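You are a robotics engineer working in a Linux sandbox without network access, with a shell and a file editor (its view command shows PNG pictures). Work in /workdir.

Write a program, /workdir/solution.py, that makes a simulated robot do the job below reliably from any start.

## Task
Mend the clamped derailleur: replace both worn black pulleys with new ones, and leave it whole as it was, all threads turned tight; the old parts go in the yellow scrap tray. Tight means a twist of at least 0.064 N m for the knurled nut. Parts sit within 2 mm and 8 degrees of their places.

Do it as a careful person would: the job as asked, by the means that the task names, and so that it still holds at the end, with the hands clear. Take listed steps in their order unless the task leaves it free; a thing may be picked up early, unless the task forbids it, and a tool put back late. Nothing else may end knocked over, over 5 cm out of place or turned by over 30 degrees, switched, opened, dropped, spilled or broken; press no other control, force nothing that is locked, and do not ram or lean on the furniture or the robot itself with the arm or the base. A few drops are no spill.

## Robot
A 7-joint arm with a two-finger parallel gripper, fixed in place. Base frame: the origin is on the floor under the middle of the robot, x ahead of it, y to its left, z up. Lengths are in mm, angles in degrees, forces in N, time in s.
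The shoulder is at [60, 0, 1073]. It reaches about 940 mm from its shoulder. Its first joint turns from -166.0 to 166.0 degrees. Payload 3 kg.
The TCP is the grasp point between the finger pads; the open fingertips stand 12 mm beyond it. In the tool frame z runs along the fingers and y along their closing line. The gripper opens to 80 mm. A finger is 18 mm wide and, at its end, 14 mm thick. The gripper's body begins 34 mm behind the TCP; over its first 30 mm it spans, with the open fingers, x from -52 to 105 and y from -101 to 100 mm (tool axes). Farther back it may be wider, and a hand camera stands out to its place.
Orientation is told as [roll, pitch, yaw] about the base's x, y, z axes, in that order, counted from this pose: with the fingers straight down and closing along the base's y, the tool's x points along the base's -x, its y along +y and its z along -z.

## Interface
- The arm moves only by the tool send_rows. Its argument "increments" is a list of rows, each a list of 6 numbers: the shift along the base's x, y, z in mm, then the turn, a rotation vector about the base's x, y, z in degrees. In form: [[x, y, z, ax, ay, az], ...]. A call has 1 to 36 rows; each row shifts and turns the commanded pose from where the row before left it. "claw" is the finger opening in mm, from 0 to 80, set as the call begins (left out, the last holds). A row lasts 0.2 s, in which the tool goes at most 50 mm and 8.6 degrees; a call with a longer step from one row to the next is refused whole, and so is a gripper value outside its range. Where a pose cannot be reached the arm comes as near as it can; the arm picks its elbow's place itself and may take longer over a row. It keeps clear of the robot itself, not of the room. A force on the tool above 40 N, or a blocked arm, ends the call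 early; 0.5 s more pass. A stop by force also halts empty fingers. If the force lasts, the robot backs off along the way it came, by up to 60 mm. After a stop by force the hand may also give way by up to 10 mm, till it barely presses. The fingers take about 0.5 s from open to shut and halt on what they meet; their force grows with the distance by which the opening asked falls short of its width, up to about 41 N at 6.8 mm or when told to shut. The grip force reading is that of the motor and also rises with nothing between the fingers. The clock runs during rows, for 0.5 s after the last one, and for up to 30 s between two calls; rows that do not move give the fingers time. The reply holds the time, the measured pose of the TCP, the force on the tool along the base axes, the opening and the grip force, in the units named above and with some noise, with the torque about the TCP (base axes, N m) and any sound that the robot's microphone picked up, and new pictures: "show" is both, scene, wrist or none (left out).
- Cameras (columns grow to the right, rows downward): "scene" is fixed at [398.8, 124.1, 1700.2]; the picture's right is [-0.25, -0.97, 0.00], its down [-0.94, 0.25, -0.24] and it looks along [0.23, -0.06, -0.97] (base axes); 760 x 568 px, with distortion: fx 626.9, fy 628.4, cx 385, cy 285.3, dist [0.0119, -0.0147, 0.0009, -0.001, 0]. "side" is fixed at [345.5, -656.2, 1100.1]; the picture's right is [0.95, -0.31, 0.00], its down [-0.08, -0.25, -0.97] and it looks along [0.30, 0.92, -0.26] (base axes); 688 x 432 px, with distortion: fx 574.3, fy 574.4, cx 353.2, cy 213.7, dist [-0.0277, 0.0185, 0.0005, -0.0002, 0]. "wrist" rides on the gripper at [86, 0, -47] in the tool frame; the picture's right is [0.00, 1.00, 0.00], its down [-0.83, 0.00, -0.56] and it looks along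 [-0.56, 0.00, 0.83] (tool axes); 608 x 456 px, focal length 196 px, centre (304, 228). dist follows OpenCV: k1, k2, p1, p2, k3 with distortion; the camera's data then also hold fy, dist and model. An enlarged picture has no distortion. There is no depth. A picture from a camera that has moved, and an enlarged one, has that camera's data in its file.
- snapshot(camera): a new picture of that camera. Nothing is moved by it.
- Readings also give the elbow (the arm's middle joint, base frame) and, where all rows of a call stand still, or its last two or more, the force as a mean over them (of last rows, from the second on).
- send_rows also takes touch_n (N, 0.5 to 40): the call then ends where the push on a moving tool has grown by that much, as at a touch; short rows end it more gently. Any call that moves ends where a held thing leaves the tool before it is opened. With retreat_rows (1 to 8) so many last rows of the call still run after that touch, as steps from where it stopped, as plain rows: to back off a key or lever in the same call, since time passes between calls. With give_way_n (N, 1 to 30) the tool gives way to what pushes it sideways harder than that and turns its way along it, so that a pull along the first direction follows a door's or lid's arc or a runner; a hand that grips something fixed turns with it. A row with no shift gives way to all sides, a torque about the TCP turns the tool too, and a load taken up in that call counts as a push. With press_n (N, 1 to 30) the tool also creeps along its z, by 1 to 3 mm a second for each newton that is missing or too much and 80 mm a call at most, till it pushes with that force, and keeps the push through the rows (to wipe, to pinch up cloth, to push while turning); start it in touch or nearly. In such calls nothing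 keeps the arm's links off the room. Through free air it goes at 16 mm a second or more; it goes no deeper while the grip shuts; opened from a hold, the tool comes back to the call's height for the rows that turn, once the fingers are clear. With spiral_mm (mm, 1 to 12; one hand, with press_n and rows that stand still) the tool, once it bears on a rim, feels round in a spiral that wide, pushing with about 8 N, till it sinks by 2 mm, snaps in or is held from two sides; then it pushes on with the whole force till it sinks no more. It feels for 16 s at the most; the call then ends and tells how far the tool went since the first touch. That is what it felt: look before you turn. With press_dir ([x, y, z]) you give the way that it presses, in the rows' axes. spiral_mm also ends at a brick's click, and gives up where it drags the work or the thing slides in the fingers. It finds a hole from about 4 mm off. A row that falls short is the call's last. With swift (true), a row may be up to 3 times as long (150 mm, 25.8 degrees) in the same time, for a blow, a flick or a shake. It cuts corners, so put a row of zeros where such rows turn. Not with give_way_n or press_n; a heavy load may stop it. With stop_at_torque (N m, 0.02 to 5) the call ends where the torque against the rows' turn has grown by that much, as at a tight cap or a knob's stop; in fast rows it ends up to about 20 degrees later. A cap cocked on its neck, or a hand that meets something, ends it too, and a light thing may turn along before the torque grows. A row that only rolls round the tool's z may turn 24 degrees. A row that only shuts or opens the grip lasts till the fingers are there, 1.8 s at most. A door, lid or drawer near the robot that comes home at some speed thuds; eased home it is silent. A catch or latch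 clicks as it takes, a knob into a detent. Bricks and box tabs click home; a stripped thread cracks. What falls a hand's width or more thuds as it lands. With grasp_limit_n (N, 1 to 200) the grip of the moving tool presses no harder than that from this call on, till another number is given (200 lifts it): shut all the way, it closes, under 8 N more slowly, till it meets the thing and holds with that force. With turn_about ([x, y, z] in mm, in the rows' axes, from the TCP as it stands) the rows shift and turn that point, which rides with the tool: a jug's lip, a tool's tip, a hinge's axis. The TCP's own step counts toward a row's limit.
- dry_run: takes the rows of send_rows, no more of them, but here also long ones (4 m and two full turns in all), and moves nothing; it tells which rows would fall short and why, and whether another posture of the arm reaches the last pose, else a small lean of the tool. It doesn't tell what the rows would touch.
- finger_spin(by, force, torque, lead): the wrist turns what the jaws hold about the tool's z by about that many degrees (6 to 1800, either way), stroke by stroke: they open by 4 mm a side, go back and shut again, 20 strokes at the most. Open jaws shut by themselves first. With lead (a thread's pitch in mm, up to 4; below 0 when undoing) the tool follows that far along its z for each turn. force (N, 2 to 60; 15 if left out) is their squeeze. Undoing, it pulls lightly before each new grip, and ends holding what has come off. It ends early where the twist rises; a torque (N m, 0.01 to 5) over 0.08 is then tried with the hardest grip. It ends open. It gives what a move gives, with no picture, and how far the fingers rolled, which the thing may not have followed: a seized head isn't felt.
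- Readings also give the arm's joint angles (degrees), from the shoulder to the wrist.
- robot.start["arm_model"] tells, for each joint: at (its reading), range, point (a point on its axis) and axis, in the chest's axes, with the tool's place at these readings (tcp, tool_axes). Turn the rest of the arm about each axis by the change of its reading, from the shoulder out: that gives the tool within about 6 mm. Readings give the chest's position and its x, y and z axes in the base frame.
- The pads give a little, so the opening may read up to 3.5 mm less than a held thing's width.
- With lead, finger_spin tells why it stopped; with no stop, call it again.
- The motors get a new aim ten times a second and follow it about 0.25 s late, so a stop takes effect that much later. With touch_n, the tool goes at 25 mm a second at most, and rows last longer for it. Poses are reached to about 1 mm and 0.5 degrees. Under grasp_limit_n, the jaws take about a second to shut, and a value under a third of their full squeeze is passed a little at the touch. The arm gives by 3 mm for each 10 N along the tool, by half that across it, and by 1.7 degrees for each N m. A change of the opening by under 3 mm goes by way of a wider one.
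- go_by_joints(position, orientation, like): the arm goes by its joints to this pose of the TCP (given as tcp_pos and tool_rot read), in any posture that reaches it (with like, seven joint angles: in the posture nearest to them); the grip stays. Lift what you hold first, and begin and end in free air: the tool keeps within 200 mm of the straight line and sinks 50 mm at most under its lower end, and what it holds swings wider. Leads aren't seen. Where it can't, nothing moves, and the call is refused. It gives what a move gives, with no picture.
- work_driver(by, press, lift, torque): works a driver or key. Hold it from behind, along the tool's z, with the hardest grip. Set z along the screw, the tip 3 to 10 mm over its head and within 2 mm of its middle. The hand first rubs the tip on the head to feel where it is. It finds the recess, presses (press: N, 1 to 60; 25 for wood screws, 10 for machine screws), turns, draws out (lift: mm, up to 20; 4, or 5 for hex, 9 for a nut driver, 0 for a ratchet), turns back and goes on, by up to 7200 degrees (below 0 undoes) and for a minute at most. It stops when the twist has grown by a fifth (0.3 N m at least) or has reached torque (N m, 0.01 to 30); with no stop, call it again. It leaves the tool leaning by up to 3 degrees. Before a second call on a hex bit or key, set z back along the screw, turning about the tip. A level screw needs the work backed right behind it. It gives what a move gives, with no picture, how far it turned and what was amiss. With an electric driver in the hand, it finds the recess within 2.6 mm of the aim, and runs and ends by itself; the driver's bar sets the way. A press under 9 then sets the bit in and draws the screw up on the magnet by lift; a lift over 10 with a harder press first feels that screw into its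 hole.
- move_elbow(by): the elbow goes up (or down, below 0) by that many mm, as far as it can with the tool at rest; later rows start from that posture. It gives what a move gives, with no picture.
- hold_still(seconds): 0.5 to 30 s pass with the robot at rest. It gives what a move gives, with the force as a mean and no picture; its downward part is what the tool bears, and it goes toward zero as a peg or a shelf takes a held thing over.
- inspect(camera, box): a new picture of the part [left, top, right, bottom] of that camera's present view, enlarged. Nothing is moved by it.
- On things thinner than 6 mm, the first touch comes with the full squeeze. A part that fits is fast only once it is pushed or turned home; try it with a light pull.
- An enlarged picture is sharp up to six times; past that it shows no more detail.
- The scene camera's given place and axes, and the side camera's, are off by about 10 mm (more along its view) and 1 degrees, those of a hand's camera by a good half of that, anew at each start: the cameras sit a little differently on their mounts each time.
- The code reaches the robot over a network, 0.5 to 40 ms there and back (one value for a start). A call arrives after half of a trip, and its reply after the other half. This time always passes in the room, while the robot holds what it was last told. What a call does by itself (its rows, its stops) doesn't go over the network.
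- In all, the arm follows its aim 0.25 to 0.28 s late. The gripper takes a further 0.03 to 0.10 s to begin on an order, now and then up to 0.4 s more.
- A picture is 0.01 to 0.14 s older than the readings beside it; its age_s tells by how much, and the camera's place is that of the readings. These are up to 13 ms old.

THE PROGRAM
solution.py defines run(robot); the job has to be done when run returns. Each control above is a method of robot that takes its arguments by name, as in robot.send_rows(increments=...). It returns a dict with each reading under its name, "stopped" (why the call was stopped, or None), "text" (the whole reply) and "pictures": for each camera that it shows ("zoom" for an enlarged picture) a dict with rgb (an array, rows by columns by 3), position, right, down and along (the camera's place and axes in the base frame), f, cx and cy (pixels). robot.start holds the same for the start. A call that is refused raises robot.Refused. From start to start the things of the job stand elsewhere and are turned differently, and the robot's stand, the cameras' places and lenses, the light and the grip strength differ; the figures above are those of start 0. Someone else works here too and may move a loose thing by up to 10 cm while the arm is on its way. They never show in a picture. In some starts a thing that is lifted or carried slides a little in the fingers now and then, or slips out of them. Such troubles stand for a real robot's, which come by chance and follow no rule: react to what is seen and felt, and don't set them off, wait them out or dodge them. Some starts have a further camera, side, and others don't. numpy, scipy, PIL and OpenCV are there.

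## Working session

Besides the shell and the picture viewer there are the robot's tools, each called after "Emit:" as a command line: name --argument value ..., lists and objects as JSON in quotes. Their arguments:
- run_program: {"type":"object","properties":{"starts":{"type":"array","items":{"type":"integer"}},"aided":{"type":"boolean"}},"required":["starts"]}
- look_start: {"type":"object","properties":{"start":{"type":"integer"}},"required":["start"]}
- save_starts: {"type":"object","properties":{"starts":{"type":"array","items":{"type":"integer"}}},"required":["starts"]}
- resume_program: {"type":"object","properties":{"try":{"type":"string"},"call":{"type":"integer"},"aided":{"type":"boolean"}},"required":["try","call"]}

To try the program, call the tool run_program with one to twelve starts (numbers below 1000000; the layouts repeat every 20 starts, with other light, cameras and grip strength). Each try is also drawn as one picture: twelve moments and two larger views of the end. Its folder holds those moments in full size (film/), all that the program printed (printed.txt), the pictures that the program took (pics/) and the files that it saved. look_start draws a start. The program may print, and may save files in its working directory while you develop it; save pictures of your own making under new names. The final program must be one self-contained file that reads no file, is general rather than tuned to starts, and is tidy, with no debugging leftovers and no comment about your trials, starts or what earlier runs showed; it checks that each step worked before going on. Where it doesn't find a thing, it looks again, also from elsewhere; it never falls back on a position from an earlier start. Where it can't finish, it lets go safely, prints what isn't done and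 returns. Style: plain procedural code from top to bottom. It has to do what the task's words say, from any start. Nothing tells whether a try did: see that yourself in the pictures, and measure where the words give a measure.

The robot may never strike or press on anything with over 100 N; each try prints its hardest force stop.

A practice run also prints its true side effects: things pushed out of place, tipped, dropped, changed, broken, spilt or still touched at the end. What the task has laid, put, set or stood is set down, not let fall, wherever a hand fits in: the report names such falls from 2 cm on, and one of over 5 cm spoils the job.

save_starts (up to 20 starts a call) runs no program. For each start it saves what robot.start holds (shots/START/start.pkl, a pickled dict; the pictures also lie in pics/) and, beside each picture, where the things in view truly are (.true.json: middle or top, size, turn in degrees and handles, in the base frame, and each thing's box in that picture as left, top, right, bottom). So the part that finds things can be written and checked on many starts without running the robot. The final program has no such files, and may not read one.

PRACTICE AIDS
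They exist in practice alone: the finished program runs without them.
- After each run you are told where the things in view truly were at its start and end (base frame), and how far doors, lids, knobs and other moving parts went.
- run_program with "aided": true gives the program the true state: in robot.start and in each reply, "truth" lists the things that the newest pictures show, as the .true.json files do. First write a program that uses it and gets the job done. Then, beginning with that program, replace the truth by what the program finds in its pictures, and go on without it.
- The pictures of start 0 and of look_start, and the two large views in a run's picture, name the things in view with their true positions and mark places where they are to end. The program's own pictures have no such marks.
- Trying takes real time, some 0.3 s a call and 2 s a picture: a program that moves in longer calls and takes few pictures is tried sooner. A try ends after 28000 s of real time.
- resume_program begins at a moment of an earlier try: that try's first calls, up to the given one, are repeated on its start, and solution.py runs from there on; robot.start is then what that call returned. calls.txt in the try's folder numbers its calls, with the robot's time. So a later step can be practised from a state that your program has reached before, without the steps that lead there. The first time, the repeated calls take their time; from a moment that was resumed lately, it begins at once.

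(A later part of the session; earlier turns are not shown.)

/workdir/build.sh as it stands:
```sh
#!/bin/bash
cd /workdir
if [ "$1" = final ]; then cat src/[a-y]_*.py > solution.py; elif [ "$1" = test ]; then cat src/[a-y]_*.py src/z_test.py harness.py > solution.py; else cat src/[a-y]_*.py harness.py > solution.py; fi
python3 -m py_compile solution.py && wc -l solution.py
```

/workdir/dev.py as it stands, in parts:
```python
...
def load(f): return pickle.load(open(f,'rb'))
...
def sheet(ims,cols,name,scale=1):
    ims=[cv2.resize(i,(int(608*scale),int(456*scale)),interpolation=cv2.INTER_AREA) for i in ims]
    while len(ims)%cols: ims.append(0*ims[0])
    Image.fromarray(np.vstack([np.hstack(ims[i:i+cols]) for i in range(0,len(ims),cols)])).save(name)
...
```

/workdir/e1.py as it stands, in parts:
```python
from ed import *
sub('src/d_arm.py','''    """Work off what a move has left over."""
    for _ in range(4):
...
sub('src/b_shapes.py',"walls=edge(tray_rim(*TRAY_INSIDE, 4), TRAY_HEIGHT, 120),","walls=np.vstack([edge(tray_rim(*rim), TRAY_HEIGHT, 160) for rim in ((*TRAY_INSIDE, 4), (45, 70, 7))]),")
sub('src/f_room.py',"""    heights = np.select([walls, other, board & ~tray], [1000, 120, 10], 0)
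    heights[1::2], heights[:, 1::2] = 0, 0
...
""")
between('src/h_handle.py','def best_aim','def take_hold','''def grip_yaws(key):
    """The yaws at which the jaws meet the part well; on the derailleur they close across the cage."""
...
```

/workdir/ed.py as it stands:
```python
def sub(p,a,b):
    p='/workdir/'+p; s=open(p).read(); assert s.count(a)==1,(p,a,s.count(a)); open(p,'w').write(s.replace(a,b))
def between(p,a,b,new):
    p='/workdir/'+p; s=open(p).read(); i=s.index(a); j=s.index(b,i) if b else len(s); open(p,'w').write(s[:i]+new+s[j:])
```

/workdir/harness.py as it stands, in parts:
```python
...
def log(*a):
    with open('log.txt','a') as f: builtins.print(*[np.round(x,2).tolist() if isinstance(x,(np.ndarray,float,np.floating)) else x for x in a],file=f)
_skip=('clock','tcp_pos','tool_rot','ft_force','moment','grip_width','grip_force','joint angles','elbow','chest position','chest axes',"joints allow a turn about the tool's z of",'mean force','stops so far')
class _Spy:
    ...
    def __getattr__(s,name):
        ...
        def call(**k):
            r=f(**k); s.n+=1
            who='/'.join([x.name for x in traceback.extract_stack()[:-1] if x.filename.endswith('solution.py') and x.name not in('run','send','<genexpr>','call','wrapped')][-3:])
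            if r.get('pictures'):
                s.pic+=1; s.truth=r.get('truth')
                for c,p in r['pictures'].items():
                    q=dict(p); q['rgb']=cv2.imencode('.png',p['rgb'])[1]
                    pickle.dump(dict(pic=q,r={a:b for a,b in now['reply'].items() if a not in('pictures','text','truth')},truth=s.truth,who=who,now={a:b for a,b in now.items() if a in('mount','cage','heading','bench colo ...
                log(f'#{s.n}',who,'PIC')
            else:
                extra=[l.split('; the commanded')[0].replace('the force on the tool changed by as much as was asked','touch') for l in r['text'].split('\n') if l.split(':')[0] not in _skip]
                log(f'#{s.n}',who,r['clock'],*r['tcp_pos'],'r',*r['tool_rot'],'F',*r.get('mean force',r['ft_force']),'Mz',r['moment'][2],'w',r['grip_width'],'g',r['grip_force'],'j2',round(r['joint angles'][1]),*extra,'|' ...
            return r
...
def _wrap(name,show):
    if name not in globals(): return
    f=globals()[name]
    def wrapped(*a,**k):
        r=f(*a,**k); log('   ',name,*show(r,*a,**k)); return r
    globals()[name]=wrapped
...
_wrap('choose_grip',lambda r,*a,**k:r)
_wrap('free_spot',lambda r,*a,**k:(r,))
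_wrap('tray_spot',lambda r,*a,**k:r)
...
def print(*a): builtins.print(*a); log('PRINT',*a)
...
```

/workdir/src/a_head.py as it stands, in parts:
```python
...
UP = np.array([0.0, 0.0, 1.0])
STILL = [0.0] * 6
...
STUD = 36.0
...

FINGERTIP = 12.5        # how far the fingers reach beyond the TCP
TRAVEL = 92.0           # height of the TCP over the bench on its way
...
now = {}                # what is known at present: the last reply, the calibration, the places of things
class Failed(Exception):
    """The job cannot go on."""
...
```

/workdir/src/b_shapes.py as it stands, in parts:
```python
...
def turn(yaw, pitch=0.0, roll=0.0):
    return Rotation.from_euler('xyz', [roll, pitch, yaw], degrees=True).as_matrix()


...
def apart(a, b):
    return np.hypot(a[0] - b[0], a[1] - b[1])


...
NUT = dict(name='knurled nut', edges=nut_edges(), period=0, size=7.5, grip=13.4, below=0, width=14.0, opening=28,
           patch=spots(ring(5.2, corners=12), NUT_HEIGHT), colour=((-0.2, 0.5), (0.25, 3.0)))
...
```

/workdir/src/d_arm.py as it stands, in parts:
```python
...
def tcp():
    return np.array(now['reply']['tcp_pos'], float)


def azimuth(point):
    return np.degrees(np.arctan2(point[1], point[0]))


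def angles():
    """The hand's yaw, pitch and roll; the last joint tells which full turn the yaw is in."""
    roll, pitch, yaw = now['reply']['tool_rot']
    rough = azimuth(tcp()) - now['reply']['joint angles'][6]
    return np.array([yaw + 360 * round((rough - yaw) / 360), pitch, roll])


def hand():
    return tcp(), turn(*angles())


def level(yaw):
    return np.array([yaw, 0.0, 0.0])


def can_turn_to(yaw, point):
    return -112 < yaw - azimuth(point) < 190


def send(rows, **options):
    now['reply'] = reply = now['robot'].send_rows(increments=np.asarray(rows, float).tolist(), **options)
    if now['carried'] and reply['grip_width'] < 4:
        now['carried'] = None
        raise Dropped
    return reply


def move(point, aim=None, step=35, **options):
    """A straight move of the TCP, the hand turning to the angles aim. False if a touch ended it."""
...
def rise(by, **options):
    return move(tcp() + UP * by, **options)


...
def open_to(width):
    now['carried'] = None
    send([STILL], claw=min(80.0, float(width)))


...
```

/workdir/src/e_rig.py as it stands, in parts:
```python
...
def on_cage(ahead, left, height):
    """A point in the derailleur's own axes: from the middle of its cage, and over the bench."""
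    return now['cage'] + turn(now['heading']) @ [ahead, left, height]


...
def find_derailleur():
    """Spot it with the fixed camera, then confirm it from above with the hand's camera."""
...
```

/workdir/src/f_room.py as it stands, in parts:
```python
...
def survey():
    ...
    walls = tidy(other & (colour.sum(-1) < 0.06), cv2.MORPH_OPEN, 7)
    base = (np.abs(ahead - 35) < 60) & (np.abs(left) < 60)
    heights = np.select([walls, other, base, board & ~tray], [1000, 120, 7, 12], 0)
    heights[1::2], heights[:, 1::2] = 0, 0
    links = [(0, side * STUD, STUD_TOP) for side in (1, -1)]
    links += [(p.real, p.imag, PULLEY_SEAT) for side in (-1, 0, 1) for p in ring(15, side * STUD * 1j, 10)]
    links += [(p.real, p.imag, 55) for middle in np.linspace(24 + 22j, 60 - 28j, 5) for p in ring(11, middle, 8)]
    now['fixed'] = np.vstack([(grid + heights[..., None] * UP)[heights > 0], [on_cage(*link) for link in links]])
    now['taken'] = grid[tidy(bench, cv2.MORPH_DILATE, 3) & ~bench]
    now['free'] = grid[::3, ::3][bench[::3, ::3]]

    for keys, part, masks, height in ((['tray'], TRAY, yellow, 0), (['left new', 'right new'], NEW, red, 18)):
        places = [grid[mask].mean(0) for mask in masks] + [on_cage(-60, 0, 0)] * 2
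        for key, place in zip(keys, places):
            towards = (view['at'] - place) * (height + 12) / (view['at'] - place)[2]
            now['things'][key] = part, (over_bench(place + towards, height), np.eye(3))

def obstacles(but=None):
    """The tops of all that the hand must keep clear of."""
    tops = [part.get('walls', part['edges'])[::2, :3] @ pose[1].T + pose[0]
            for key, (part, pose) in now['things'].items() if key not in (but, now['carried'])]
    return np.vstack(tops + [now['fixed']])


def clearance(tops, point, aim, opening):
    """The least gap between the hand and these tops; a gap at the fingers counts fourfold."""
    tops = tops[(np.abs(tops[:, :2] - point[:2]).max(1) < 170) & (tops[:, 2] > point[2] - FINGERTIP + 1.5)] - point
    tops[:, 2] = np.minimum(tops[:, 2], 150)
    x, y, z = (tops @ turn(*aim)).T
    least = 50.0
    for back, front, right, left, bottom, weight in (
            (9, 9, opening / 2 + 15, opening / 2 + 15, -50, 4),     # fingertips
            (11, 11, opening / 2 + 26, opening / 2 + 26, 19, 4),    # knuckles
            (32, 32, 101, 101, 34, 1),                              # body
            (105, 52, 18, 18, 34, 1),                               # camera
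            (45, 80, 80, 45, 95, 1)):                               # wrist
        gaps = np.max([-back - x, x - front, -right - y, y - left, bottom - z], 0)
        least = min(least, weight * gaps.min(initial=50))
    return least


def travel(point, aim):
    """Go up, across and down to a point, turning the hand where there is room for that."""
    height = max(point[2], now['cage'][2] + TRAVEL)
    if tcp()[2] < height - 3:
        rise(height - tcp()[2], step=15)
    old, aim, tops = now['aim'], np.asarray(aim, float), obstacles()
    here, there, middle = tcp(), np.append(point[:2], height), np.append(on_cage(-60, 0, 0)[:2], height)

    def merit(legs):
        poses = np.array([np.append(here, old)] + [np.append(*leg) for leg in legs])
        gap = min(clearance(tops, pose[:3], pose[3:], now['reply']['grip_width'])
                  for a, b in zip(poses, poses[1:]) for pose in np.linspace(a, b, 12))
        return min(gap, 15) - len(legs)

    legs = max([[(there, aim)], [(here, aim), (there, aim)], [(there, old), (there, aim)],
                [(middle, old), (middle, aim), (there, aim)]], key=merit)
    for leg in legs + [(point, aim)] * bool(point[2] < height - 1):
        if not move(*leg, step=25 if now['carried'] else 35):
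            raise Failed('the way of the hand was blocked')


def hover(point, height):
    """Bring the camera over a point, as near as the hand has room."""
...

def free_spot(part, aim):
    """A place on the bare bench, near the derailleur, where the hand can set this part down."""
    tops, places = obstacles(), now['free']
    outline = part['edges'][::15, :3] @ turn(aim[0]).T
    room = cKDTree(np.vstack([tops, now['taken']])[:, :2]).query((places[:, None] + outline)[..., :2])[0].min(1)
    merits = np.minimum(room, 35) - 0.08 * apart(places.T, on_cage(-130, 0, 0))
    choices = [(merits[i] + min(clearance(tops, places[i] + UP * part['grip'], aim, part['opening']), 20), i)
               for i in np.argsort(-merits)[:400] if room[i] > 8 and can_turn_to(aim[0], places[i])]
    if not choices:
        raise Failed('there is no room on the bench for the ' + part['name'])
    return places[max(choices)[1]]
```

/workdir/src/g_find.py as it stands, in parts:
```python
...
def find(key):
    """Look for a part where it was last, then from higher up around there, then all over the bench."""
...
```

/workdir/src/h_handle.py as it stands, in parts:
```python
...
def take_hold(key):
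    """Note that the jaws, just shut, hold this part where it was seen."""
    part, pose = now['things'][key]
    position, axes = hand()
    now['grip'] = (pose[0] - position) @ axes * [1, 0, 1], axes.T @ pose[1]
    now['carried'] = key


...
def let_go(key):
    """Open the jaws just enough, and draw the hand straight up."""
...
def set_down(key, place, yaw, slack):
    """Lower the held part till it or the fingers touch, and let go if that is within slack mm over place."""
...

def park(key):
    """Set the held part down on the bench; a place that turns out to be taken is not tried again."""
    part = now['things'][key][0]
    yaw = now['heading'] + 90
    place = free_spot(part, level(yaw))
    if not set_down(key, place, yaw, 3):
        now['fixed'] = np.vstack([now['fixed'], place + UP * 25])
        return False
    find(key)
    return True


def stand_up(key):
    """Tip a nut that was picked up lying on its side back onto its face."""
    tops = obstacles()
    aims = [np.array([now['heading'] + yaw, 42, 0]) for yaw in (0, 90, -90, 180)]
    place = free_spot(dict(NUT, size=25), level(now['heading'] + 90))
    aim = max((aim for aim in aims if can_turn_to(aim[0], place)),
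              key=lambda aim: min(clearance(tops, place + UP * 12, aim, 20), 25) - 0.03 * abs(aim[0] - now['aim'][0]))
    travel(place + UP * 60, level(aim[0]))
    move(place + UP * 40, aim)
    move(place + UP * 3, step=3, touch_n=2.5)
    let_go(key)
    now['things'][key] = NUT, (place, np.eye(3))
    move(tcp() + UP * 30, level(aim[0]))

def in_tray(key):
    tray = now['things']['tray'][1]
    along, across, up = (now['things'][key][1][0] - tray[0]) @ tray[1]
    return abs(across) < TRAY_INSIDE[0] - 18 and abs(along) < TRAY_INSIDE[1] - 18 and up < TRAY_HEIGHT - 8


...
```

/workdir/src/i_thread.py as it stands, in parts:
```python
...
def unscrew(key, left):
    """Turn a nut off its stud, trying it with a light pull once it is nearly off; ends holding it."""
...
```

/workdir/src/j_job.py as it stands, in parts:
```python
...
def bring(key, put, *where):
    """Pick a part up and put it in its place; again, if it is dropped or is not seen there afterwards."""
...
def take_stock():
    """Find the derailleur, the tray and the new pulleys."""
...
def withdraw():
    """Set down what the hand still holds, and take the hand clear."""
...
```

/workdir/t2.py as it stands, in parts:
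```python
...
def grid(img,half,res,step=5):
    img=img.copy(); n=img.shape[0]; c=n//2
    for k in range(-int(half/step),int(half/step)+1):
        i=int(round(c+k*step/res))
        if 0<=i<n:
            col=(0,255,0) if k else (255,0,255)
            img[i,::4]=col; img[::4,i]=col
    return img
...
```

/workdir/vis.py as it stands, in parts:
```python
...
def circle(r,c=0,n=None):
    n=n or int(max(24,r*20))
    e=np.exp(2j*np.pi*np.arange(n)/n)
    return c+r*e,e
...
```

```bash
cd /workdir && ls shots | tr '\n' ' '; ls shots/0 shots/0/pics; cat > t29.py <<'E'
import json,glob,numpy as np,pickle
for s in range(20):
    T=[]
    for f in glob.glob(f'shots/{s}/pics/*.true.json'):
        j=json.load(open(f)); T+= j if isinstance(j,list) else j.get('things',[])
    def get(n): return [t for t in T if t['name']==n and 'centre' in t]
    try:
        pl=get('cage plate')[0]; tr=get('yellow scrap tray')[0]
    except Exception as e: print(s,'?',set(t['name'] for t in T)); continue
    h=np.radians(pl['yaw']+90); ex=np.array([np.cos(h),np.sin(h)]); ey=np.array([-ex[1],ex[0]])
    c=np.array(pl['centre'][:2]); t=np.array(tr['centre'][:2]); v=t-[60,0]
    az=np.degrees(np.arctan2(v@ey,v@ex)); m=[]
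    for off in(-50,0,35):
        th=np.radians(az-off/4.5); m.append(round(253-((t-c)@ey-88*np.sin(th)+125*np.cos(th)+35*abs(np.sin(th)))))
    print(s,'head',round(np.degrees(h)),'cage',c,'tray rel',round((t-c)@ex),round((t-c)@ey),'yaw',round(tr['yaw']-pl['yaw']),'az',round(az),'reach',round(np.linalg.norm(v)),'margins',m)
print(pickle.load(open('shots/0/start.pkl','rb'))['arm_model'])
E
python3 t29.py
```

```text
0 1 10 11 12 13 14 15 16 17 18 19 2 3 4 5 6 7 8 9 shots/0:
pics
start.pkl

shots/0/pics:
000_scene.json
000_scene.png
000_scene.true.json
000_side.json
000_side.png
000_side.true.json
000_wrist.json
000_wrist.png
000_wrist.true.json
0 head 0 cage [668.  95.] tray rel -29 131 yaw 85 az 21 reach 622 margins [45, 25, 13]
1 ? {'new red pulley', 'cage plate', 'yellow scrap tray', 'knurled nut', 'worn black pulley'}
2 head 0 cage [618. 145.] tray rel -96 20 yaw 216 az 20 reach 491 margins [153, 133, 122]
3 head 0 cage [668. 195.] tray rel 40 155 yaw 0 az 28 reach 736 margins [35, 13, 0]
4 ? {'new red pulley', 'cage plate', 'yellow scrap tray', 'knurled nut', 'worn black pulley'}
5 ? {'new red pulley', 'cage plate', 'yellow scrap tray', 'knurled nut', 'worn black pulley'}
6 ? {'new red pulley', 'peg board', 'cage plate', 'shiny fourteen-tooth sprocket', 'yellow scrap tray', 'knurled nut', 'worn black pulley'}
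7 head 0 cage [618. 195.] tray rel -88 47 yaw 98 az 27 reach 529 margins [141, 119, 106]
8 ? {'lockring', 'new red pulley', 'shiny twenty-five-tooth sprocket', 'cage plate', 'shiny fourteen-tooth sprocket', 'axle end cap', 'yellow scrap tray', 'knurled nut', 'shiny eighteen-tooth sprocket', 'worn black pulley', 'sprocket spacer'}
9 ? {'slotted block', 'shiny twenty-two-tooth sprocket', 'new red pulley', 'peg board', 'cage plate', 'shiny fourteen-tooth sprocket', 'shiny twenty-five-tooth sprocket', 'yellow scrap tray', 'knurled nut', 'shiny eighteen-tooth sprocket', 'worn black pulley', 'sprocket spacer'}
10 ? {'lockring', 'new red pulley', 'shiny twenty-five-tooth sprocket', 'cage plate', 'shiny fourteen-tooth sprocket', 'axle end cap', 'peg board', 'yellow scrap tray', 'knurled nut', 'shiny eighteen-tooth sprocket', 'worn black pulley', 'sprocket spacer'}
11 ? {'new red pulley', 'cage plate', 'yellow scrap tray', 'knurled nut', 'worn black pulley'}
12 ? {'lockring', 'new red pulley', 'shiny twenty-five-tooth sprocket', 'cage plate', 'shiny fourteen-tooth sprocket', 'axle end cap', 'peg board', 'yellow scrap tray', 'knurled nut', 'shiny eighteen-tooth sprocket', 'worn black pulley', 'sprocket spacer'}
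13 ? {'new red pulley', 'cage plate', 'yellow scrap tray', 'knurled nut', 'worn black pulley'}
14 ? {'slotted block', 'shiny twenty-two-tooth sprocket', 'new red pulley', 'peg board', 'cage plate', 'shiny fourteen-tooth sprocket', 'shiny twenty-five-tooth sprocket', 'yellow scrap tray', 'knurled nut', 'shiny eighteen-tooth sprocket', 'worn black pulley', 'sprocket spacer'}
15 ? {'slotted block', 'lockring', 'new red pulley', 'shiny twenty-five-tooth sprocket', 'cage plate', 'shiny fourteen-tooth sprocket', 'peg board', 'yellow scrap tray', 'knurled nut', 'shiny eighteen-tooth sprocket', 'worn black pulley', 'sprocket spacer'}
16 ? {'slotted block', 'shiny twenty-two-tooth sprocket', 'new red pulley', 'shiny twenty-five-tooth sprocket', 'cage plate', 'shiny fourteen-tooth sprocket', 'peg board', 'yellow scrap tray', 'knurled nut', 'shiny eighteen-tooth sprocket', 'worn black pulley', 'sprocket spacer'}
17 ? {'slotted block', 'new red pulley', 'peg board', 'cage plate', 'shiny fourteen-tooth sprocket', 'shiny twenty-five-tooth sprocket', 'yellow scrap tray', 'knurled nut', 'shiny eighteen-tooth sprocket', 'worn black pulley', 'sprocket spacer'}
18 ? {'lockring', 'new red pulley', 'cage plate', 'axle end cap', 'shiny fourteen-tooth sprocket', 'yellow scrap tray', 'knurled nut', 'worn black pulley', 'sprocket spacer'}
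19 ? {'lockring', 'new red pulley', 'shiny twenty-five-tooth sprocket', 'cage plate', 'shiny fourteen-tooth sprocket', 'axle end cap', 'peg board', 'yellow scrap tray', 'knurled nut', 'shiny eighteen-tooth sprocket', 'worn black pulley', 'sprocket spacer'}
{'at': [40.84, -31.8, 0.83, 152.56, 0.51, 59.23, 41.26], 'range': [[-164.0, 164.0], [-99.0, 99.0], [-164.0, 164.0], [6.0, 174.0], [-164.0, 164.0], [-33.0, 179.0], [-209.0, 119.0]], 'point': [[60.0, 0.0, 0.0], [60.0, 0.0, 0.0], [-66.0, -108.9, 268.6], [-13.7, -62.1, 312.0], [265.5, 183.9, 186.5], [265.5, 183.9, 186.5], [331.6, 242.0, 79.5]], 'axis': [[0.0, 0.0, 1.0], [-0.6539, 0.7566, 0.0], [-0.3987, -0.3446, 0.8499], [-0.6631, 0.7485, -0.0076], [0.6457, 0.5669, -0.5115], [-0.6597, 0.7515, 0.0], [0.0, 0.0001, -1.0]], 'slides': [False, False, False, False, False, False, False], 'tcp': [331.6, 242.0, -20.5], 'tool_axes': [[-1.0, -0.0003, 0.0], [-0.0003, 1.0, 0.0001], [0.0, 0.0001, -1.0]]}
```

```bash
cd /workdir && python3 - <<'E'
import json
print(json.dumps(json.load(open('shots/1/pics/000_scene.true.json')))[:900])
E
sed -i "s/ and 'centre' in t\]/ and ('centre' in t or 'middle' in t)]/; s/pl\['centre'\]/pl.get('centre',pl.get('middle'))/; s/tr\['centre'\]/tr.get('centre',tr.get('middle'))/; /^print(pickle/d" t29.py
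```

```text
{"time_s": 0.0, "things": [{"name": "cage plate", "centre": [618.0, 195.0, 795.0], "size": [102.0, 30.0, 8.0], "yaw": -90.0, "tilt": 0, "foot_top_z": [791.0, 799.0], "box": [358, 251, 414, 293]}, {"name": "new red pulley", "centre": [544.0, 93.0, 762.0], "size": [49.0, 49.0, 8.0], "yaw": -91.0, "tilt": 0, "foot_top_z": [758.0, 766.0], "box": [400, 330, 430, 360]}, {"name": "new red pulley", "centre": [543.0, 17.0, 762.0], "size": [49.0, 49.0, 8.0], "yaw": -91.0, "tilt": 0, "foot_top_z": [758.0, 766.0], "box": [439, 355, 469, 385]}, {"name": "knurled nut", "centre": [618.0, 231.0, 798.0], "size": [15.0, 15.0, 10.0], "yaw": -90.0, "tilt": 0, "foot_top_z": [793.0, 803.0], "box": [362, 255, 372, 265]}, {"name": "knurled nut", "centre": [618.0, 159.0, 798.0], "size": [15.0, 15.0, 10.0], "yaw": -90.0, "tilt": 0, "foot_top_z": [793.0, 803.0], "box": [400, 278, 410, 288]}, {"name": "worn black p
```

```bash
cd /workdir && python3 - <<'E'
import json
for t in json.load(open('shots/1/pics/000_scene.true.json'))['things']:
    if 'tray' in t['name']: print(t)
E
sed -i "s/('centre' in t or 'middle' in t)/('centre' in t or 'top' in t)/; s/tr.get('middle')/tr.get('top')/" t29.py; python3 t29.py | cut -c1-150
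```

```text
{'name': 'yellow scrap tray', 'top': [658.0, 350.0, 744.0], 'size': [82.0, 132.0], 'yaw': -90.0}
0 head 0 cage [668.  95.] tray rel -29 130 yaw 85 az 21 reach 621 margins [46, 26, 14]
1 head 0 cage [618. 195.] tray rel 40 155 yaw 0 az 30 reach 693 margins [39, 17, 3]
2 head 0 cage [618. 145.] tray rel -95 20 yaw 216 az 20 reach 492 margins [153, 133, 122]
3 head 0 cage [668. 195.] tray rel 40 155 yaw 0 az 28 reach 736 margins [35, 13, 0]
4 head -45 cage [ 504. -370.] tray rel 40 155 yaw 0 az 19 reach 650 margins [16, -3, -15]
5 head 0 cage [668. 195.] tray rel 9 128 yaw 261 az 28 reach 696 margins [61, 39, 25]
6 head 0 cage [668. 195.] tray rel 40 155 yaw 0 az 28 reach 736 margins [35, 13, 0]
7 head 0 cage [618. 195.] tray rel -88 47 yaw 98 az 27 reach 529 margins [141, 119, 106]
8 head 0 cage [718. 195.] tray rel 37 128 yaw 121 az 25 reach 766 margins [55, 34, 21]
9 head 45 cage [370. 646.] tray rel -32 107 yaw 197 az 28 reach 730 margins [83, 61, 47]
10 head 0 cage [618. 245.] tray rel 40 155 yaw 0 az 34 reach 719 margins [47, 24, 9]
11 head 0 cage [668. 245.] tray rel 40 155 yaw 0 az 32 reach 762 margins [42, 19, 5]
12 head 0 cage [618. 395.] tray rel -47 103 yaw 188 az 44 reach 714 margins [123, 97, 81]
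13 head 0 cage [618. 295.] tray rel 40 155 yaw 0 az 37 reach 748 margins [54, 30, 15]
14 head 0 cage [618. 195.] tray rel 40 155 yaw 0 az 30 reach 693 margins [39, 17, 3]
15 head -45 cage [ 540. -334.] tray rel 40 154 yaw 0 az 23 reach 667 margins [24, 4, -8]
16 head 45 cage [370. 646.] tray rel -7 132 yaw 75 az 29 reach 764 margins [60, 38, 24]
17 head 0 cage [668. 245.] tray rel 40 155 yaw 0 az 32 reach 762 margins [42, 19, 5]
18 head 0 cage [718. 295.] tray rel -108 15 yaw 144 az 29 reach 631 margins [177, 155, 141]
19 head 45 cage [299. 646.] tray rel 23 131 yaw -46 az 33 reach 772 margins [69, 46, 31]
```

```bash
cd /workdir && python3 - <<'E'
from ed import *
sub('harness.py',"'j2',round(r['joint angles'][1])","'j2','%.0f/%.0f'%(r['joint angles'][1],((np.array(r['elbow'])-[60,0,0])@turn(azimuth(np.array(r['tcp_pos'])-[60,0,0])))[1])")
sub('harness.py',"                extra=[l","                with open('arm.txt','a') as fa: builtins.print(s.n,*r['tcp_pos'],*r['tool_rot'],*r['elbow'],*r['joint angles'],file=fa)\n                extra=[l")
E
cat > src/z_test.py <<'E'
def run(robot):
    now.clear()
    now.update(robot=robot, reply=robot.start, mount=np.zeros(6), things={}, carried=None)
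    now['aim'] = angles()
    find_derailleur()
    def show(t): log('PRINT', t, now['reply']['joint angles'], now['reply']['elbow'])
    move(on_cage(0, 0, 130), level(now['heading'])); show('yaw0')
    for by in (100, -15, -15, 100, -15):
        now['reply'] = robot.move_elbow(by=by); show(by)
    move(on_cage(0, 0, 130), level(now['heading'] + 90)); show('yaw90')
    for by in (100, -15, -15):
        now['reply'] = robot.move_elbow(by=by); show(by)
    for k in range(3):
        rise(-20, step=2); rise(20, step=2); show('rows')
    move(on_cage(0, 0, 130), level(now['heading'] - 60)); show('yaw-60')
    for k in range(3):
        like = np.array(now['reply']['joint angles']) + np.array([-12, 0, 20, 0, -10, 0, 6])
        now['reply'] = robot.go_by_joints(position=now['reply']['tcp_pos'], orientation=now['reply']['tool_rot'], like=like.tolist()); show('joints')
    for k in range(3):
        rise(-20, step=2); rise(20, step=2); show('rows')
    # feel the wall with the forearm, slowly
    for yaw in (90,):
        move(on_cage(40, 100, 130), level(now['heading'] + yaw)); 
        now['reply'] = robot.move_elbow(by=100); show('up')
        for left in range(120, 200, 3):
            if not move(on_cage(40, left, 130), step=1.0, touch_n=3) or 'leant' in now['reply']['text']:
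                break
        show(left)
        move(on_cage(40, 60, 130))
    log('PRINT', now['cage'], now['heading'])
E
./build.sh test
```

```text
1205 solution.py
```

Emit:
run_program --starts '[4]' --aided true

```text
start 4: the program crashed; ended at 5 s after 3 calls; force stops 0; side effects: none; picture: runs/018_start4/film.png
truly, at the start (base frame, mm): cage plate middle [504.0, -370.0, 795.0], turned -135.0 degrees; new red pulley middle [386.0, -401.0, 762.0], turned -138.0 degrees; new red pulley middle [329.0, -452.0, 762.0], turned -138.0 degrees; knurled nut middle [530.0, -344.0, 798.0], turned -135.0 degrees; knurled nut middle [479.0, -395.0, 798.0], turned -135.0 degrees; worn black pulley middle [530.0, -344.0, 787.0], turned -135.0 degrees; worn black pulley middle [479.0, -395.0, 787.0], turned -135.0 degrees; yellow scrap tray top [642.0, -289.0, 744.0], turned -135.0 degrees
truly, at the end (base frame, mm): cage plate middle [504.0, -370.0, 795.0], turned -135.0 degrees; new red pulley middle [386.0, -401.0, 762.0], turned -138.0 degrees; new red pulley middle [329.0, -452.0, 762.0], turned -138.0 degrees; knurled nut middle [530.0, -344.0, 798.0], turned -135.0 degrees; knurled nut middle [479.0, -395.0, 798.0], turned -135.0 degrees; worn black pulley middle [530.0, -344.0, 787.0], turned -135.0 degrees; worn black pulley middle [479.0, -395.0, 787.0], turned -135.0 degrees; yellow scrap tray top [642.0, -289.0, 744.0], turned -135.0 degrees; peg board middle [391.0, -463.0, 751.0], turned -138.0 degrees; yellow scrap tray middle [642.0, -289.0, 753.0], turned -135.0 degrees; leaflet middle [707.0, -583.0, 873.0], turned -136.0 degrees; shiny twenty-five-tooth sprocket middle [328.0, -597.0, 799.0], turned -135.0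 degrees; shiny eighteen-tooth sprocket middle [294.0, -563.0, 785.0], turned -135.0 degrees; shiny twenty-two-tooth sprocket middle [362.0, -631.0, 793.0], turned -135.0 degrees; shiny fourteen-tooth sprocket middle [260.0, -529.0, 777.0], turned -135.0 degrees; shiny thirty-two-tooth sprocket middle [397.0, -666.0, 813.0], turned -135.0 degrees
Traceback (most recent call last):
  File "solution.py", line 1204, in run
    try: _run(_Spy(robot))
         ~~~~^^^^^^^^^^^^^
  File "solution.py", line 1123, in run
    find_derailleur()
    ~~~~~~~~~~~~~~~^^
  File "solution.py", line 429, in find_derailleur
    found = spot_cage(look(found[0], 150), found[0], 120)
                      ~~~~^^^^^^^^^^^^^^^
  File "solution.py", line 387, in look
    camera = dict(now['camera'], position=position + axes @ now['camera']['position'],
                  ~~~^^^^^^^^^^
KeyError: 'camera'
```

```bash
cd /workdir && sed -i 's/^    find_derailleur()$/    take_stock()/' src/z_test.py && ./build.sh test
```

```text
1205 solution.py
```

Emit:
run_program --starts '[4]' --aided true

```text
start 4: the program ran to its end; ended at 144 s after 93 calls; force stops 0; side effects: none; picture: runs/019_start4/film.png
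truly, at the start (base frame, mm): cage plate middle [504.0, -370.0, 795.0], turned -135.0 degrees; new red pulley middle [386.0, -401.0, 762.0], turned -138.0 degrees; new red pulley middle [329.0, -452.0, 762.0], turned -138.0 degrees; knurled nut middle [530.0, -344.0, 798.0], turned -135.0 degrees; knurled nut middle [479.0, -395.0, 798.0], turned -135.0 degrees; worn black pulley middle [530.0, -344.0, 787.0], turned -135.0 degrees; worn black pulley middle [479.0, -395.0, 787.0], turned -135.0 degrees; yellow scrap tray top [642.0, -289.0, 744.0], turned -135.0 degrees
truly, at the end (base frame, mm): cage plate middle [504.0, -370.0, 795.0], turned -135.0 degrees; new red pulley middle [386.0, -401.0, 762.0], turned -138.0 degrees; new red pulley middle [329.0, -452.0, 762.0], turned -138.0 degrees; knurled nut middle [530.0, -344.0, 798.0], turned -135.0 degrees; knurled nut middle [479.0, -395.0, 798.0], turned -135.0 degrees; worn black pulley middle [530.0, -344.0, 787.0], turned -135.0 degrees; worn black pulley middle [479.0, -395.0, 787.0], turned -135.0 degrees; yellow scrap tray top [642.0, -289.0, 744.0], turned -135.0 degrees; yellow scrap tray middle [642.0, -289.0, 753.0], turned -135.0 degrees; peg board middle [391.0, -463.0, 751.0], turned -138.0 degrees; leaflet middle [707.0, -583.0, 873.0], turned -136.0 degrees; shiny twenty-five-tooth sprocket middle [328.0, -597.0, 799.0], turned -135.0 degrees; shiny twenty-two-tooth sprocket middle [362.0, -631.0, 793.0], turned -135.0 degrees; shiny eighteen-tooth sprocket middle [294.0, -563.0, 785.0], turned -135.0 degrees; shiny thirty-two-tooth sprocket middle [397.0, -666.0, 813.0], turned -135.0 degrees; slotted block middle [327.0, -596.0, 751.0], turned -135.0 degrees
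```

```bash
cd /workdir && sed -n '/^#39 /,$p' runs/019_start4/log.txt | grep -v "^    " | sed -E 's/ F .* j2 / j2 /' | cut -c1-200 | head -90
```

```text
#39 take_stock/survey/look PIC
#40 hover/travel/move 49.4 602.4 -298.5 904.1 r -0.1 0.1 -45.3 j2 24/-6 | 175.28 -8.09 -118.2
#41 find/look_closely/look 50.2 601.9 -298.6 903.8 r 0.1 0.0 -45.3 j2 24/-6 | 0.0 0.0 0.0
#42 find/look_closely/look PIC
#43 move 52.5 502.7 -368.7 869.1 r 0.2 0.1 -45.2 j2 22/-0 | -97.85 -71.3 -33.8
PRINT yaw0 [-39.5, 21.7, -0.3, 121.7, 0.5, 36.6, 4.9] [209.4, -124.9, 1335.1]
#44  53.4 503.0 -368.9 869.5 r 0.1 0.1 -45.2 j2 22/-1 out of reach, approached as far as the arm can: row 1 |
PRINT 100 [-39.4, 21.7, -0.4, 121.7, 0.4, 36.7, 5.2] [207.4, -124.3, 1334.8]
#45  54.9 502.8 -369.2 868.7 r 0.0 0.1 -45.3 j2 27/-81 |
PRINT -15 [-75.6, 27.0, 36.0, 120.7, -24.8, 39.6, 22.2] [155.6, -185.3, 1324.6]
#46  55.9 503.0 -369.0 869.1 r 0.0 0.1 -45.2 j2 32/-111 |
PRINT -15 [-86.0, 31.7, 47.0, 119.9, -34.5, 42.8, 28.4] [134.6, -206.9, 1312.1]
#47  57.1 503.2 -368.8 869.1 r 0.1 0.1 -45.2 j2 25/-66 out of reach, approached as far as the arm can: row 1 |
PRINT 100 [-70.0, 25.3, 30.3, 121.0, -20.0, 38.6, 19.0] [166.1, -174.7, 1326.4]
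#48  58.2 502.8 -369.0 869.0 r 0.0 0.1 -45.2 j2 30/-99 |
PRINT -15 [-83.4, 30.3, 44.2, 120.1, -31.8, 41.8, 26.7] [145.5, -200.0, 1315.2]
#49 move 61.0 505.8 -373.0 870.4 r -0.1 -0.1 45.2 j2 40/-155 | 1.25 -0.9 1.0
PRINT yaw90 [-95.8, 40.5, 58.5, 117.6, -47.0, 49.1, -54.9] [108.0, -242.4, 1286.1]
#50  62.5 506.2 -372.9 870.8 r -0.1 -0.2 45.0 j2 24/-47 out of reach, approached as far as the arm can: row 1 |
PRINT 100 [-62.7, 24.1, 22.8, 120.4, -14.7, 38.0, -75.0] [178.8, -161.1, 1329.6]
#51  63.7 505.9 -373.0 870.4 r -0.1 -0.1 44.9 j2 29/-94 |
PRINT -15 [-79.2, 28.9, 39.8, 119.5, -28.1, 40.9, -66.0] [148.7, -197.0, 1318.2]
#52  64.7 505.8 -372.9 870.6 r -0.1 -0.1 44.9 j2 33/-119 |
PRINT -15 [-87.1, 33.0, 48.4, 118.8, -36.0, 43.7, -61.0] [131.1, -214.7, 1306.4]
#53 rise/move 67.5 505.2 -373.4 849.5 r -0.1 -0.1 44.9 j2 35/-120 | 0.0 0.0 -20.0
#54 rise/move 70.2 505.6 -371.5 869.8 r 0.0 -0.1 44.9 j2 33/-114 | 0.0 0.0 20.0
PRINT rows [-86.7, 32.7, 47.9, 119.1, -35.5, 43.4, -61.3] [136.4, -212.4, 1308.7]
#55 rise/move 73.0 505.6 -371.9 849.8 r -0.1 0.3 44.9 j2 35/-117 | 0.0 0.0 -20.0
#56 rise/move 75.7 505.6 -372.0 870.7 r 0.0 -0.2 44.4 j2 32/-113 | 0.0 0.0 20.0
PRINT rows [-86.3, 32.4, 47.4, 119.0, -34.8, 43.4, -61.2] [136.4, -211.4, 1309.4]
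#57 rise/move 78.4 505.8 -372.3 850.0 r 0.3 0.0 44.8 j2 35/-122 | 0.0 0.0 -20.0
#58 rise/move 81.2 505.6 -373.2 870.0 r 0.3 0.0 44.8 j2 33/-118 | 0.0 0.0 20.0
PRINT rows [-86.7, 33.0, 48.0, 118.6, -35.5, 44.1, -61.2] [131.5, -213.7, 1308.4]
#59 move 85.3 504.1 -368.3 869.8 r -0.6 0.3 -105.2 j2 24/-42 | -1.55 3.3 0.0
PRINT yaw-60 [-61.2, 23.6, 21.6, 120.8, -13.6, 38.5, 74.7] [181.9, -156.1, 1333.2]
#60  86.5 504.2 -368.1 869.7 r -0.7 0.0 -105.0 j2 29/-94 |
PRINT joints [-79.9, 28.9, 40.9, 119.9, -28.8, 41.8, 84.8] [149.1, -196.2, 1319.2]
#61  87.5 504.0 -368.2 869.6 r -0.6 0.0 -105.0 j2 33/-120 |
PRINT joints [-87.4, 32.9, 48.9, 119.3, -36.3, 44.4, 89.5] [129.8, -213.3, 1311.0]
#62  88.4 504.1 -368.2 869.5 r -0.6 0.0 -104.9 j2 37/-146 |
PRINT joints [-92.9, 37.3, 55.2, 118.5, -42.9, 47.5, 93.4] [115.8, -235.6, 1293.6]
#63 rise/move 91.2 505.2 -368.6 849.3 r -0.2 0.0 -104.9 j2 39/-145 | 0.0 0.0 -20.0
#64 rise/move 93.9 503.5 -368.6 869.3 r -0.1 0.0 -105.4 j2 37/-144 | 0.0 0.0 20.0
PRINT rows [-93.2, 37.2, 55.3, 118.9, -43.1, 46.8, 94.0] [114.7, -233.2, 1293.3]
#65 rise/move 96.6 503.7 -367.5 849.8 r 0.3 -0.1 -105.5 j2 39/-145 | 0.0 0.0 -20.0
#66 rise/move 99.4 503.7 -368.8 868.4 r 0.1 0.2 -104.9 j2 37/-143 | 0.0 0.0 20.0
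PRINT rows [-92.8, 36.9, 54.7, 119.0, -42.4, 46.1, 92.9] [113.3, -230.4, 1297.6]
#67 rise/move 102.1 503.6 -369.0 850.5 r 0.1 0.2 -104.9 j2 39/-147 | 0.0 0.0 -20.0
#68 rise/move 104.8 503.9 -367.5 869.8 r 0.0 0.0 -105.3 j2 37/-143 | 0.0 0.0 20.0
PRINT rows [-92.9, 36.7, 54.9, 119.2, -42.6, 46.3, 93.5] [114.1, -230.2, 1299.3]
#69 move 109.0 603.3 -328.4 869.0 r 0.2 -0.1 45.1 j2 60/-200 | 99.26 39.75 0.2
#70  110.7 603.2 -328.6 869.2 r 0.1 -0.2 44.8 j2 32/-58 |
PRINT up [-53.2, 32.3, 23.6, 107.6, -17.8, 43.7, -64.8] [227.9, -169.4, 1300.0]
#71 move 115.5 618.6 -314.0 869.4 r -0.4 -0.2 44.8 j2 33/-57 | 14.14 14.95 0.8
#72 move 116.6 619.0 -311.8 870.8 r 0.1 -0.1 44.8 j2 33/-59 | 0.87 2.46 0.6
#73 move 118.0 620.8 -308.5 868.4 r 0.0 0.4 44.9 j2 33/-55 | 2.6 2.38 -0.8
#74 move 119.3 623.9 -308.3 871.4 r 0.1 0.0 44.9 j2 33/-60 | 2.92 1.2 1.6
#75 move 120.6 625.8 -304.3 870.7 r 0.1 0.0 44.9 j2 33/-58 | 1.95 3.11 -1.4
#76 move 121.8 627.6 -304.0 869.9 r 0.1 -0.1 44.9 j2 34/-58 | 2.18 1.23 -0.7
#77 move 123.1 630.3 -301.1 868.8 r -0.3 -0.2 44.8 j2 34/-58 | 2.5 3.04 0.1
#78 move 124.4 631.8 -297.6 871.6 r 0.1 -0.1 44.8 j2 34/-58 | 1.93 2.26 1.2
#79 move 125.8 634.3 -297.5 868.7 r 0.0 0.4 44.8 j2 34/-55 | 2.56 0.87 -1.6
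#80 move 127.1 637.3 -294.0 871.0 r 0.1 0.0 44.8 j2 34/-57 | 2.19 2.89 1.3
#81 move 128.2 638.1 -293.2 869.0 r 0.1 -0.1 44.8 j2 34/-61 | 1.31 1.5 -1.0
#82 move 129.6 641.2 -289.8 870.0 r -0.4 -0.2 44.8 j2 34/-61 | 2.64 2.82 1.0
#83 move 130.7 642.6 -288.0 870.9 r 0.1 0.0 44.8 j2 34/-56 | 1.67 1.53 0.0
#84 move 132.0 645.1 -286.7 869.8 r 0.1 -0.1 44.8 j2 35/-57 | 2.39 1.85 -0.9
#85 move 133.3 647.0 -283.0 870.6 r 0.0 0.4 44.8 j2 35/-55 | 2.02 2.67 0.2
#86 move 134.5 649.4 -282.4 869.5 r 0.1 -0.1 44.8 j2 35/-57 | 2.25 1.08 -0.6
#87 move 135.8 650.9 -280.2 869.2 r 0.1 -0.1 44.8 j2 35/-58 | 1.98 2.6 0.5
#88 move 137.2 653.2 -277.7 870.9 r -0.3 0.2 45.1 j2 35/-55 | 2.6 2.51 0.8
#89 move 138.5 656.4 -275.8 869.6 r -0.2 0.2 45.1 j2 36/-56 | 2.43 2.13 -0.9
#90 move 139.6 657.0 -273.2 869.8 r 0.3 -0.2 44.6 j2 36/-59 | 1.36 2.34 0.4
#91 move 141.0 660.0 -272.0 870.8 r -0.1 -0.3 44.6 j2 36/-57 | 2.89 1.86 0.2
#92 move 142.3 661.5 -271.3 870.8 r -0.4 0.2 45.0 j2 36/-56 the forearm leant on something, up to 18 N | 2.01 2.77 -0.8
PRINT 183 [-45.0, 35.8, 23.2, 101.4, -19.0, 46.3, -57.5] [257.3, -150.9, 1282.7]
#93 move 143.7 577.7 -352.0 868.9 r 0.4 0.2 44.9 j2 31/-53 the forearm leant on something, up to 17 N | -86.7 -84.66 -0.8
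PRINT [504.05, -369.9, 740.0] -45.16
cpu 11.94
```

```bash
cd /workdir && cat > t30.py <<'E'
from dev import *
ims=[]
for d in sys.argv[1:]:
    S=load(f'runs/{d}/state.pkl'); P=(S['fixed']-S['cage'])@turn(S['heading'])
    W=P[P[:,2]>500]
    print(d,[ (a,int(W[(np.abs(W[:,0]-a)<8)&(W[:,1]>0),1].min(initial=999))) for a in(-250,-200,-100,-50,0,50,100,150)],[ (l,int(W[(np.abs(W[:,1]-l)<8)&(W[:,0]>0),0].min(initial=999))) for l in(-200,-100,0,100,200)])
    im=np.full((456,608,3),255,np.uint8)
    for p in P:
        c=(0,0,0) if p[2]>500 else (255,0,0) if p[2]>100 else (0,160,0) if p[2]>20 else (0,0,255)
        cv2.circle(im,(int(304-p[1]*0.55),int(210-p[0]*0.55)),1,c,-1)
    ims.append(im)
sheet(ims,3,'pics/s30.png',0.8)
E
python3 t30.py 019_start4 017_start3 017_start15 015_start5 015_start13 016_start2
```

```text
019_start4 [(-250, 236), (-200, 232), (-100, 233), (-50, 233), (0, 233), (50, 237), (100, 233), (150, 233)] [(-200, 198), (-100, 202), (0, 201), (100, 201), (200, 205)]
017_start3 [(-250, 234), (-200, 234), (-100, 234), (-50, 240), (0, 233), (50, 233), (100, 233), (150, 239)] [(-200, 211), (-100, 211), (0, 217), (100, 218), (200, 999)]
017_start15 [(-250, 236), (-200, 236), (-100, 237), (-50, 237), (0, 237), (50, 237), (100, 238), (150, 238)] [(-200, 194), (-100, 185), (0, 176), (100, 171), (200, 260)]
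015_start5 [(-250, 233), (-200, 233), (-100, 233), (-50, 233), (0, 234), (50, 240), (100, 234), (150, 234)] [(-200, 200), (-100, 206), (0, 211), (100, 217), (200, 229)]
015_start13 [(-250, 233), (-200, 239), (-100, 233), (-50, 239), (0, 234), (50, 234), (100, 234), (150, 240)] [(-200, 188), (-100, 194), (0, 199), (100, 205), (200, 211)]
016_start2 [(-250, 234), (-200, 234), (-100, 234), (-50, 234), (0, 233), (50, 239), (100, 239), (150, 239)] [(-200, 217), (-100, 217), (0, 217), (100, 218), (200, 999)]
```

View /workdir/pics/s30.png

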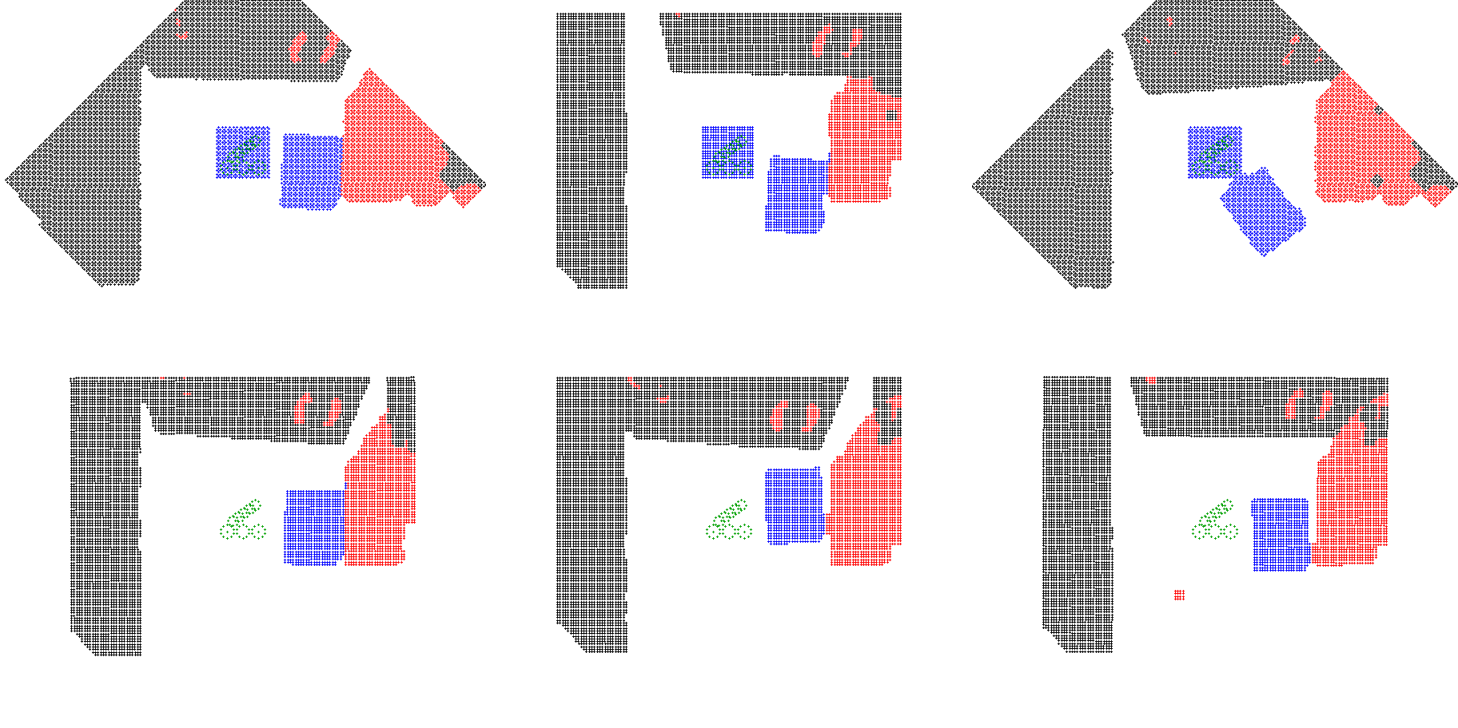

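```bash
cd /workdir && python3 - <<'E'
import pickle
print({(tuple(round(v) for v in pickle.load(open(f'shots/{s}/start.pkl','rb'))['chest position']),tuple(pickle.load(open(f'shots/{s}/start.pkl','rb'))['arm_model']['point'][1])) for s in range(20)})
from ed import *
sub('src/a_head.py',"FINGERTIP = 12.5 ","SHOULDER = np.array([60.0, 0.0, 1073.0])\nFINGERTIP = 12.5 ")
sub('src/d_arm.py','''def send(rows''','''def elbow_side():
    """How far the elbow stands to the left of the upright plane through the shoulder and the hand."""
    return ((now['reply']['elbow'] - SHOULDER) @ turn(azimuth(tcp() - SHOULDER)))[1]


def swing_elbow(way):
    """Move the elbow a step to the left (way 1) or to the right (way -1); the hand stays."""
    reply = now['reply']
    like = reply['joint angles'] + way * np.array([12.0, 0, -20, 0, 10, 0, -6])
    now['reply'] = now['robot'].go_by_joints(position=reply['tcp_pos'], orientation=reply['tool_rot'],
                                             like=like.tolist())


def send(rows''')
sub('src/f_room.py',"""    now['taken'] =""","""    now['walls'] = cKDTree(grid[walls][:, :2])
    now['taken'] =""")
sub('src/f_room.py','''def clearance(tops''','''def arm_gap(point, aim, side):
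    """The gap between the walls and the wrist or the forearm, which bulges to the left; side is the elbow's."""
    wrist = point + turn(*aim)[:, 2] * 207
    bulge = wrist + turn(azimuth(point - SHOULDER) - side / 7.3) @ [-88, 80, 0]
    return (now['walls'].query([wrist[:2], bulge[:2]])[0] - [55, 50]).min()


def clearance(tops''')
sub('src/f_room.py','''    """The least gap between the hand and these tops; a gap at the fingers counts fourfold."""''','''    """The least gap between the hand and these tops, or the arm and a wall; a gap at the fingers counts fourfold."""''')
sub('src/f_room.py',"    least = 50.0\n","    least = min(50.0, arm_gap(point, aim, -100))\n")
sub('src/f_room.py','''def travel(point''','''def mind_elbow(point, aim):
    """Set the elbow for a move to point: turning the hand makes it wander, the other way round."""
    by = aim[0] - now['aim'][0]
    for _ in range(4):
        side = elbow_side() - min(0.4 * by, 0.7 * by)
        if arm_gap(point, aim, side) < 8 and elbow_side() > -140:
            swing_elbow(-1)
        elif max(side, elbow_side()) < -100 and min(arm_gap(at, aim, -30) for at in (point, tcp())) > 20:
            swing_elbow(1)
        else:
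            return


def travel(point''')
sub('src/f_room.py',"""    for leg in legs + [(point, aim)] * bool(point[2] < height - 1):
        if not move(*leg, step=25 if now['carried'] else 35):
            raise Failed('the way of the hand was blocked')
""","""    for leg in legs + [(point, aim)] * bool(point[2] < height - 1):
        if leg[0][2] >= height:
            mind_elbow(*leg)
        if not move(*leg, step=25 if now['carried'] else 35):
            raise Failed('the way of the hand was blocked')
""")
between('src/f_room.py','def free_spot',None,'''def free_spot(part, aims):
    """A place on the bare bench near the derailleur, and one of these aims, with room to set the part down."""
    tops, places, choices = obstacles(), now['free'], []
    nearest = cKDTree(np.vstack([tops, now['taken']])[:, :2])
    for aim in aims:
        outline = part['edges'][::15, :3] @ turn(aim[0]).T
        room = nearest.query((places[:, None] + outline)[..., :2])[0].min(1)
        merits = np.minimum(room, 35) - 0.08 * apart(places.T, on_cage(-130, 0, 0))
        choices += [(merits[i] + min(clearance(tops, places[i] + UP * part['grip'], aim, part['opening']), 20),
                     places[i], aim)
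                    for i in np.argsort(-merits)[:400] if room[i] > 8 and can_turn_to(aim[0], places[i])]
    if not choices:
        raise Failed('there is no room on the bench for the ' + part['name'])
    return max(choices, key=lambda choice: choice[0])[1:]


''')
between('src/h_handle.py','def park','def in_tray','''def park(key):
    """Set the held part down on the bench; a place that turns out to be taken is not tried again."""
    place, aim = free_spot(now['things'][key][0], [level(now['heading'] + 90)])
    if not set_down(key, place, aim[0], 3):
        now['fixed'] = np.vstack([now['fixed'], place + UP * 25])
        return False
    find(key)
    return True


def stand_up(key):
    """Tip a nut that was picked up lying on its side back onto its face."""
    place, aim = free_spot(NUT, [np.array([now['heading'] + yaw, 42, 0]) for yaw in (-90, -45, 0, 45, 90)])
    travel(place + UP * TRAVEL, level(aim[0]))
    move(place + UP * TRAVEL, aim, touch_n=10)
    move(place + UP * 30, step=5, touch_n=4)
    move(place + UP * 5, step=2.5, touch_n=2.5)
    let_go(key)
    now['things'][key] = NUT, (place, np.eye(3))
    move(place + UP * TRAVEL)
    move(place + UP * TRAVEL, level(aim[0]))


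''')
sub('harness.py',"_wrap('free_spot',lambda r,*a,**k:(r,))","_wrap('free_spot',lambda r,*a,**k:r)")
E
cat > src/z_test.py <<'E'
def run(robot):
    now.clear()
    now.update(robot=robot, reply=robot.start, mount=np.zeros(6), things={}, carried=None)
    now['aim'] = angles()
    take_stock()
    key = 'left nut'
    unscrew(key, STUD)
    bring(key, park)
    for trial in range(3):
        log('PRINT trial', trial)
        try:
            find(key)
            p = now['things'][key][1][0]
            yaw = now['heading'] + 90
            open_to(28)
            travel(p + UP * 50, [yaw, -32, 0])
            move(p + UP * 17.5, step=4, touch_n=4)
            send([STILL], claw=0)
            take_hold(key)
            rise(30)
            stand_up(key)
            bring(key, park)
        except Dropped:
            open_to(28)
        except Failed as e:
            log('PRINT', e)
    withdraw()
E
./build.sh test
```

```text
{((0, 0, 1073), (60.0, 0.0, 0.0))}
1238 solution.py
```

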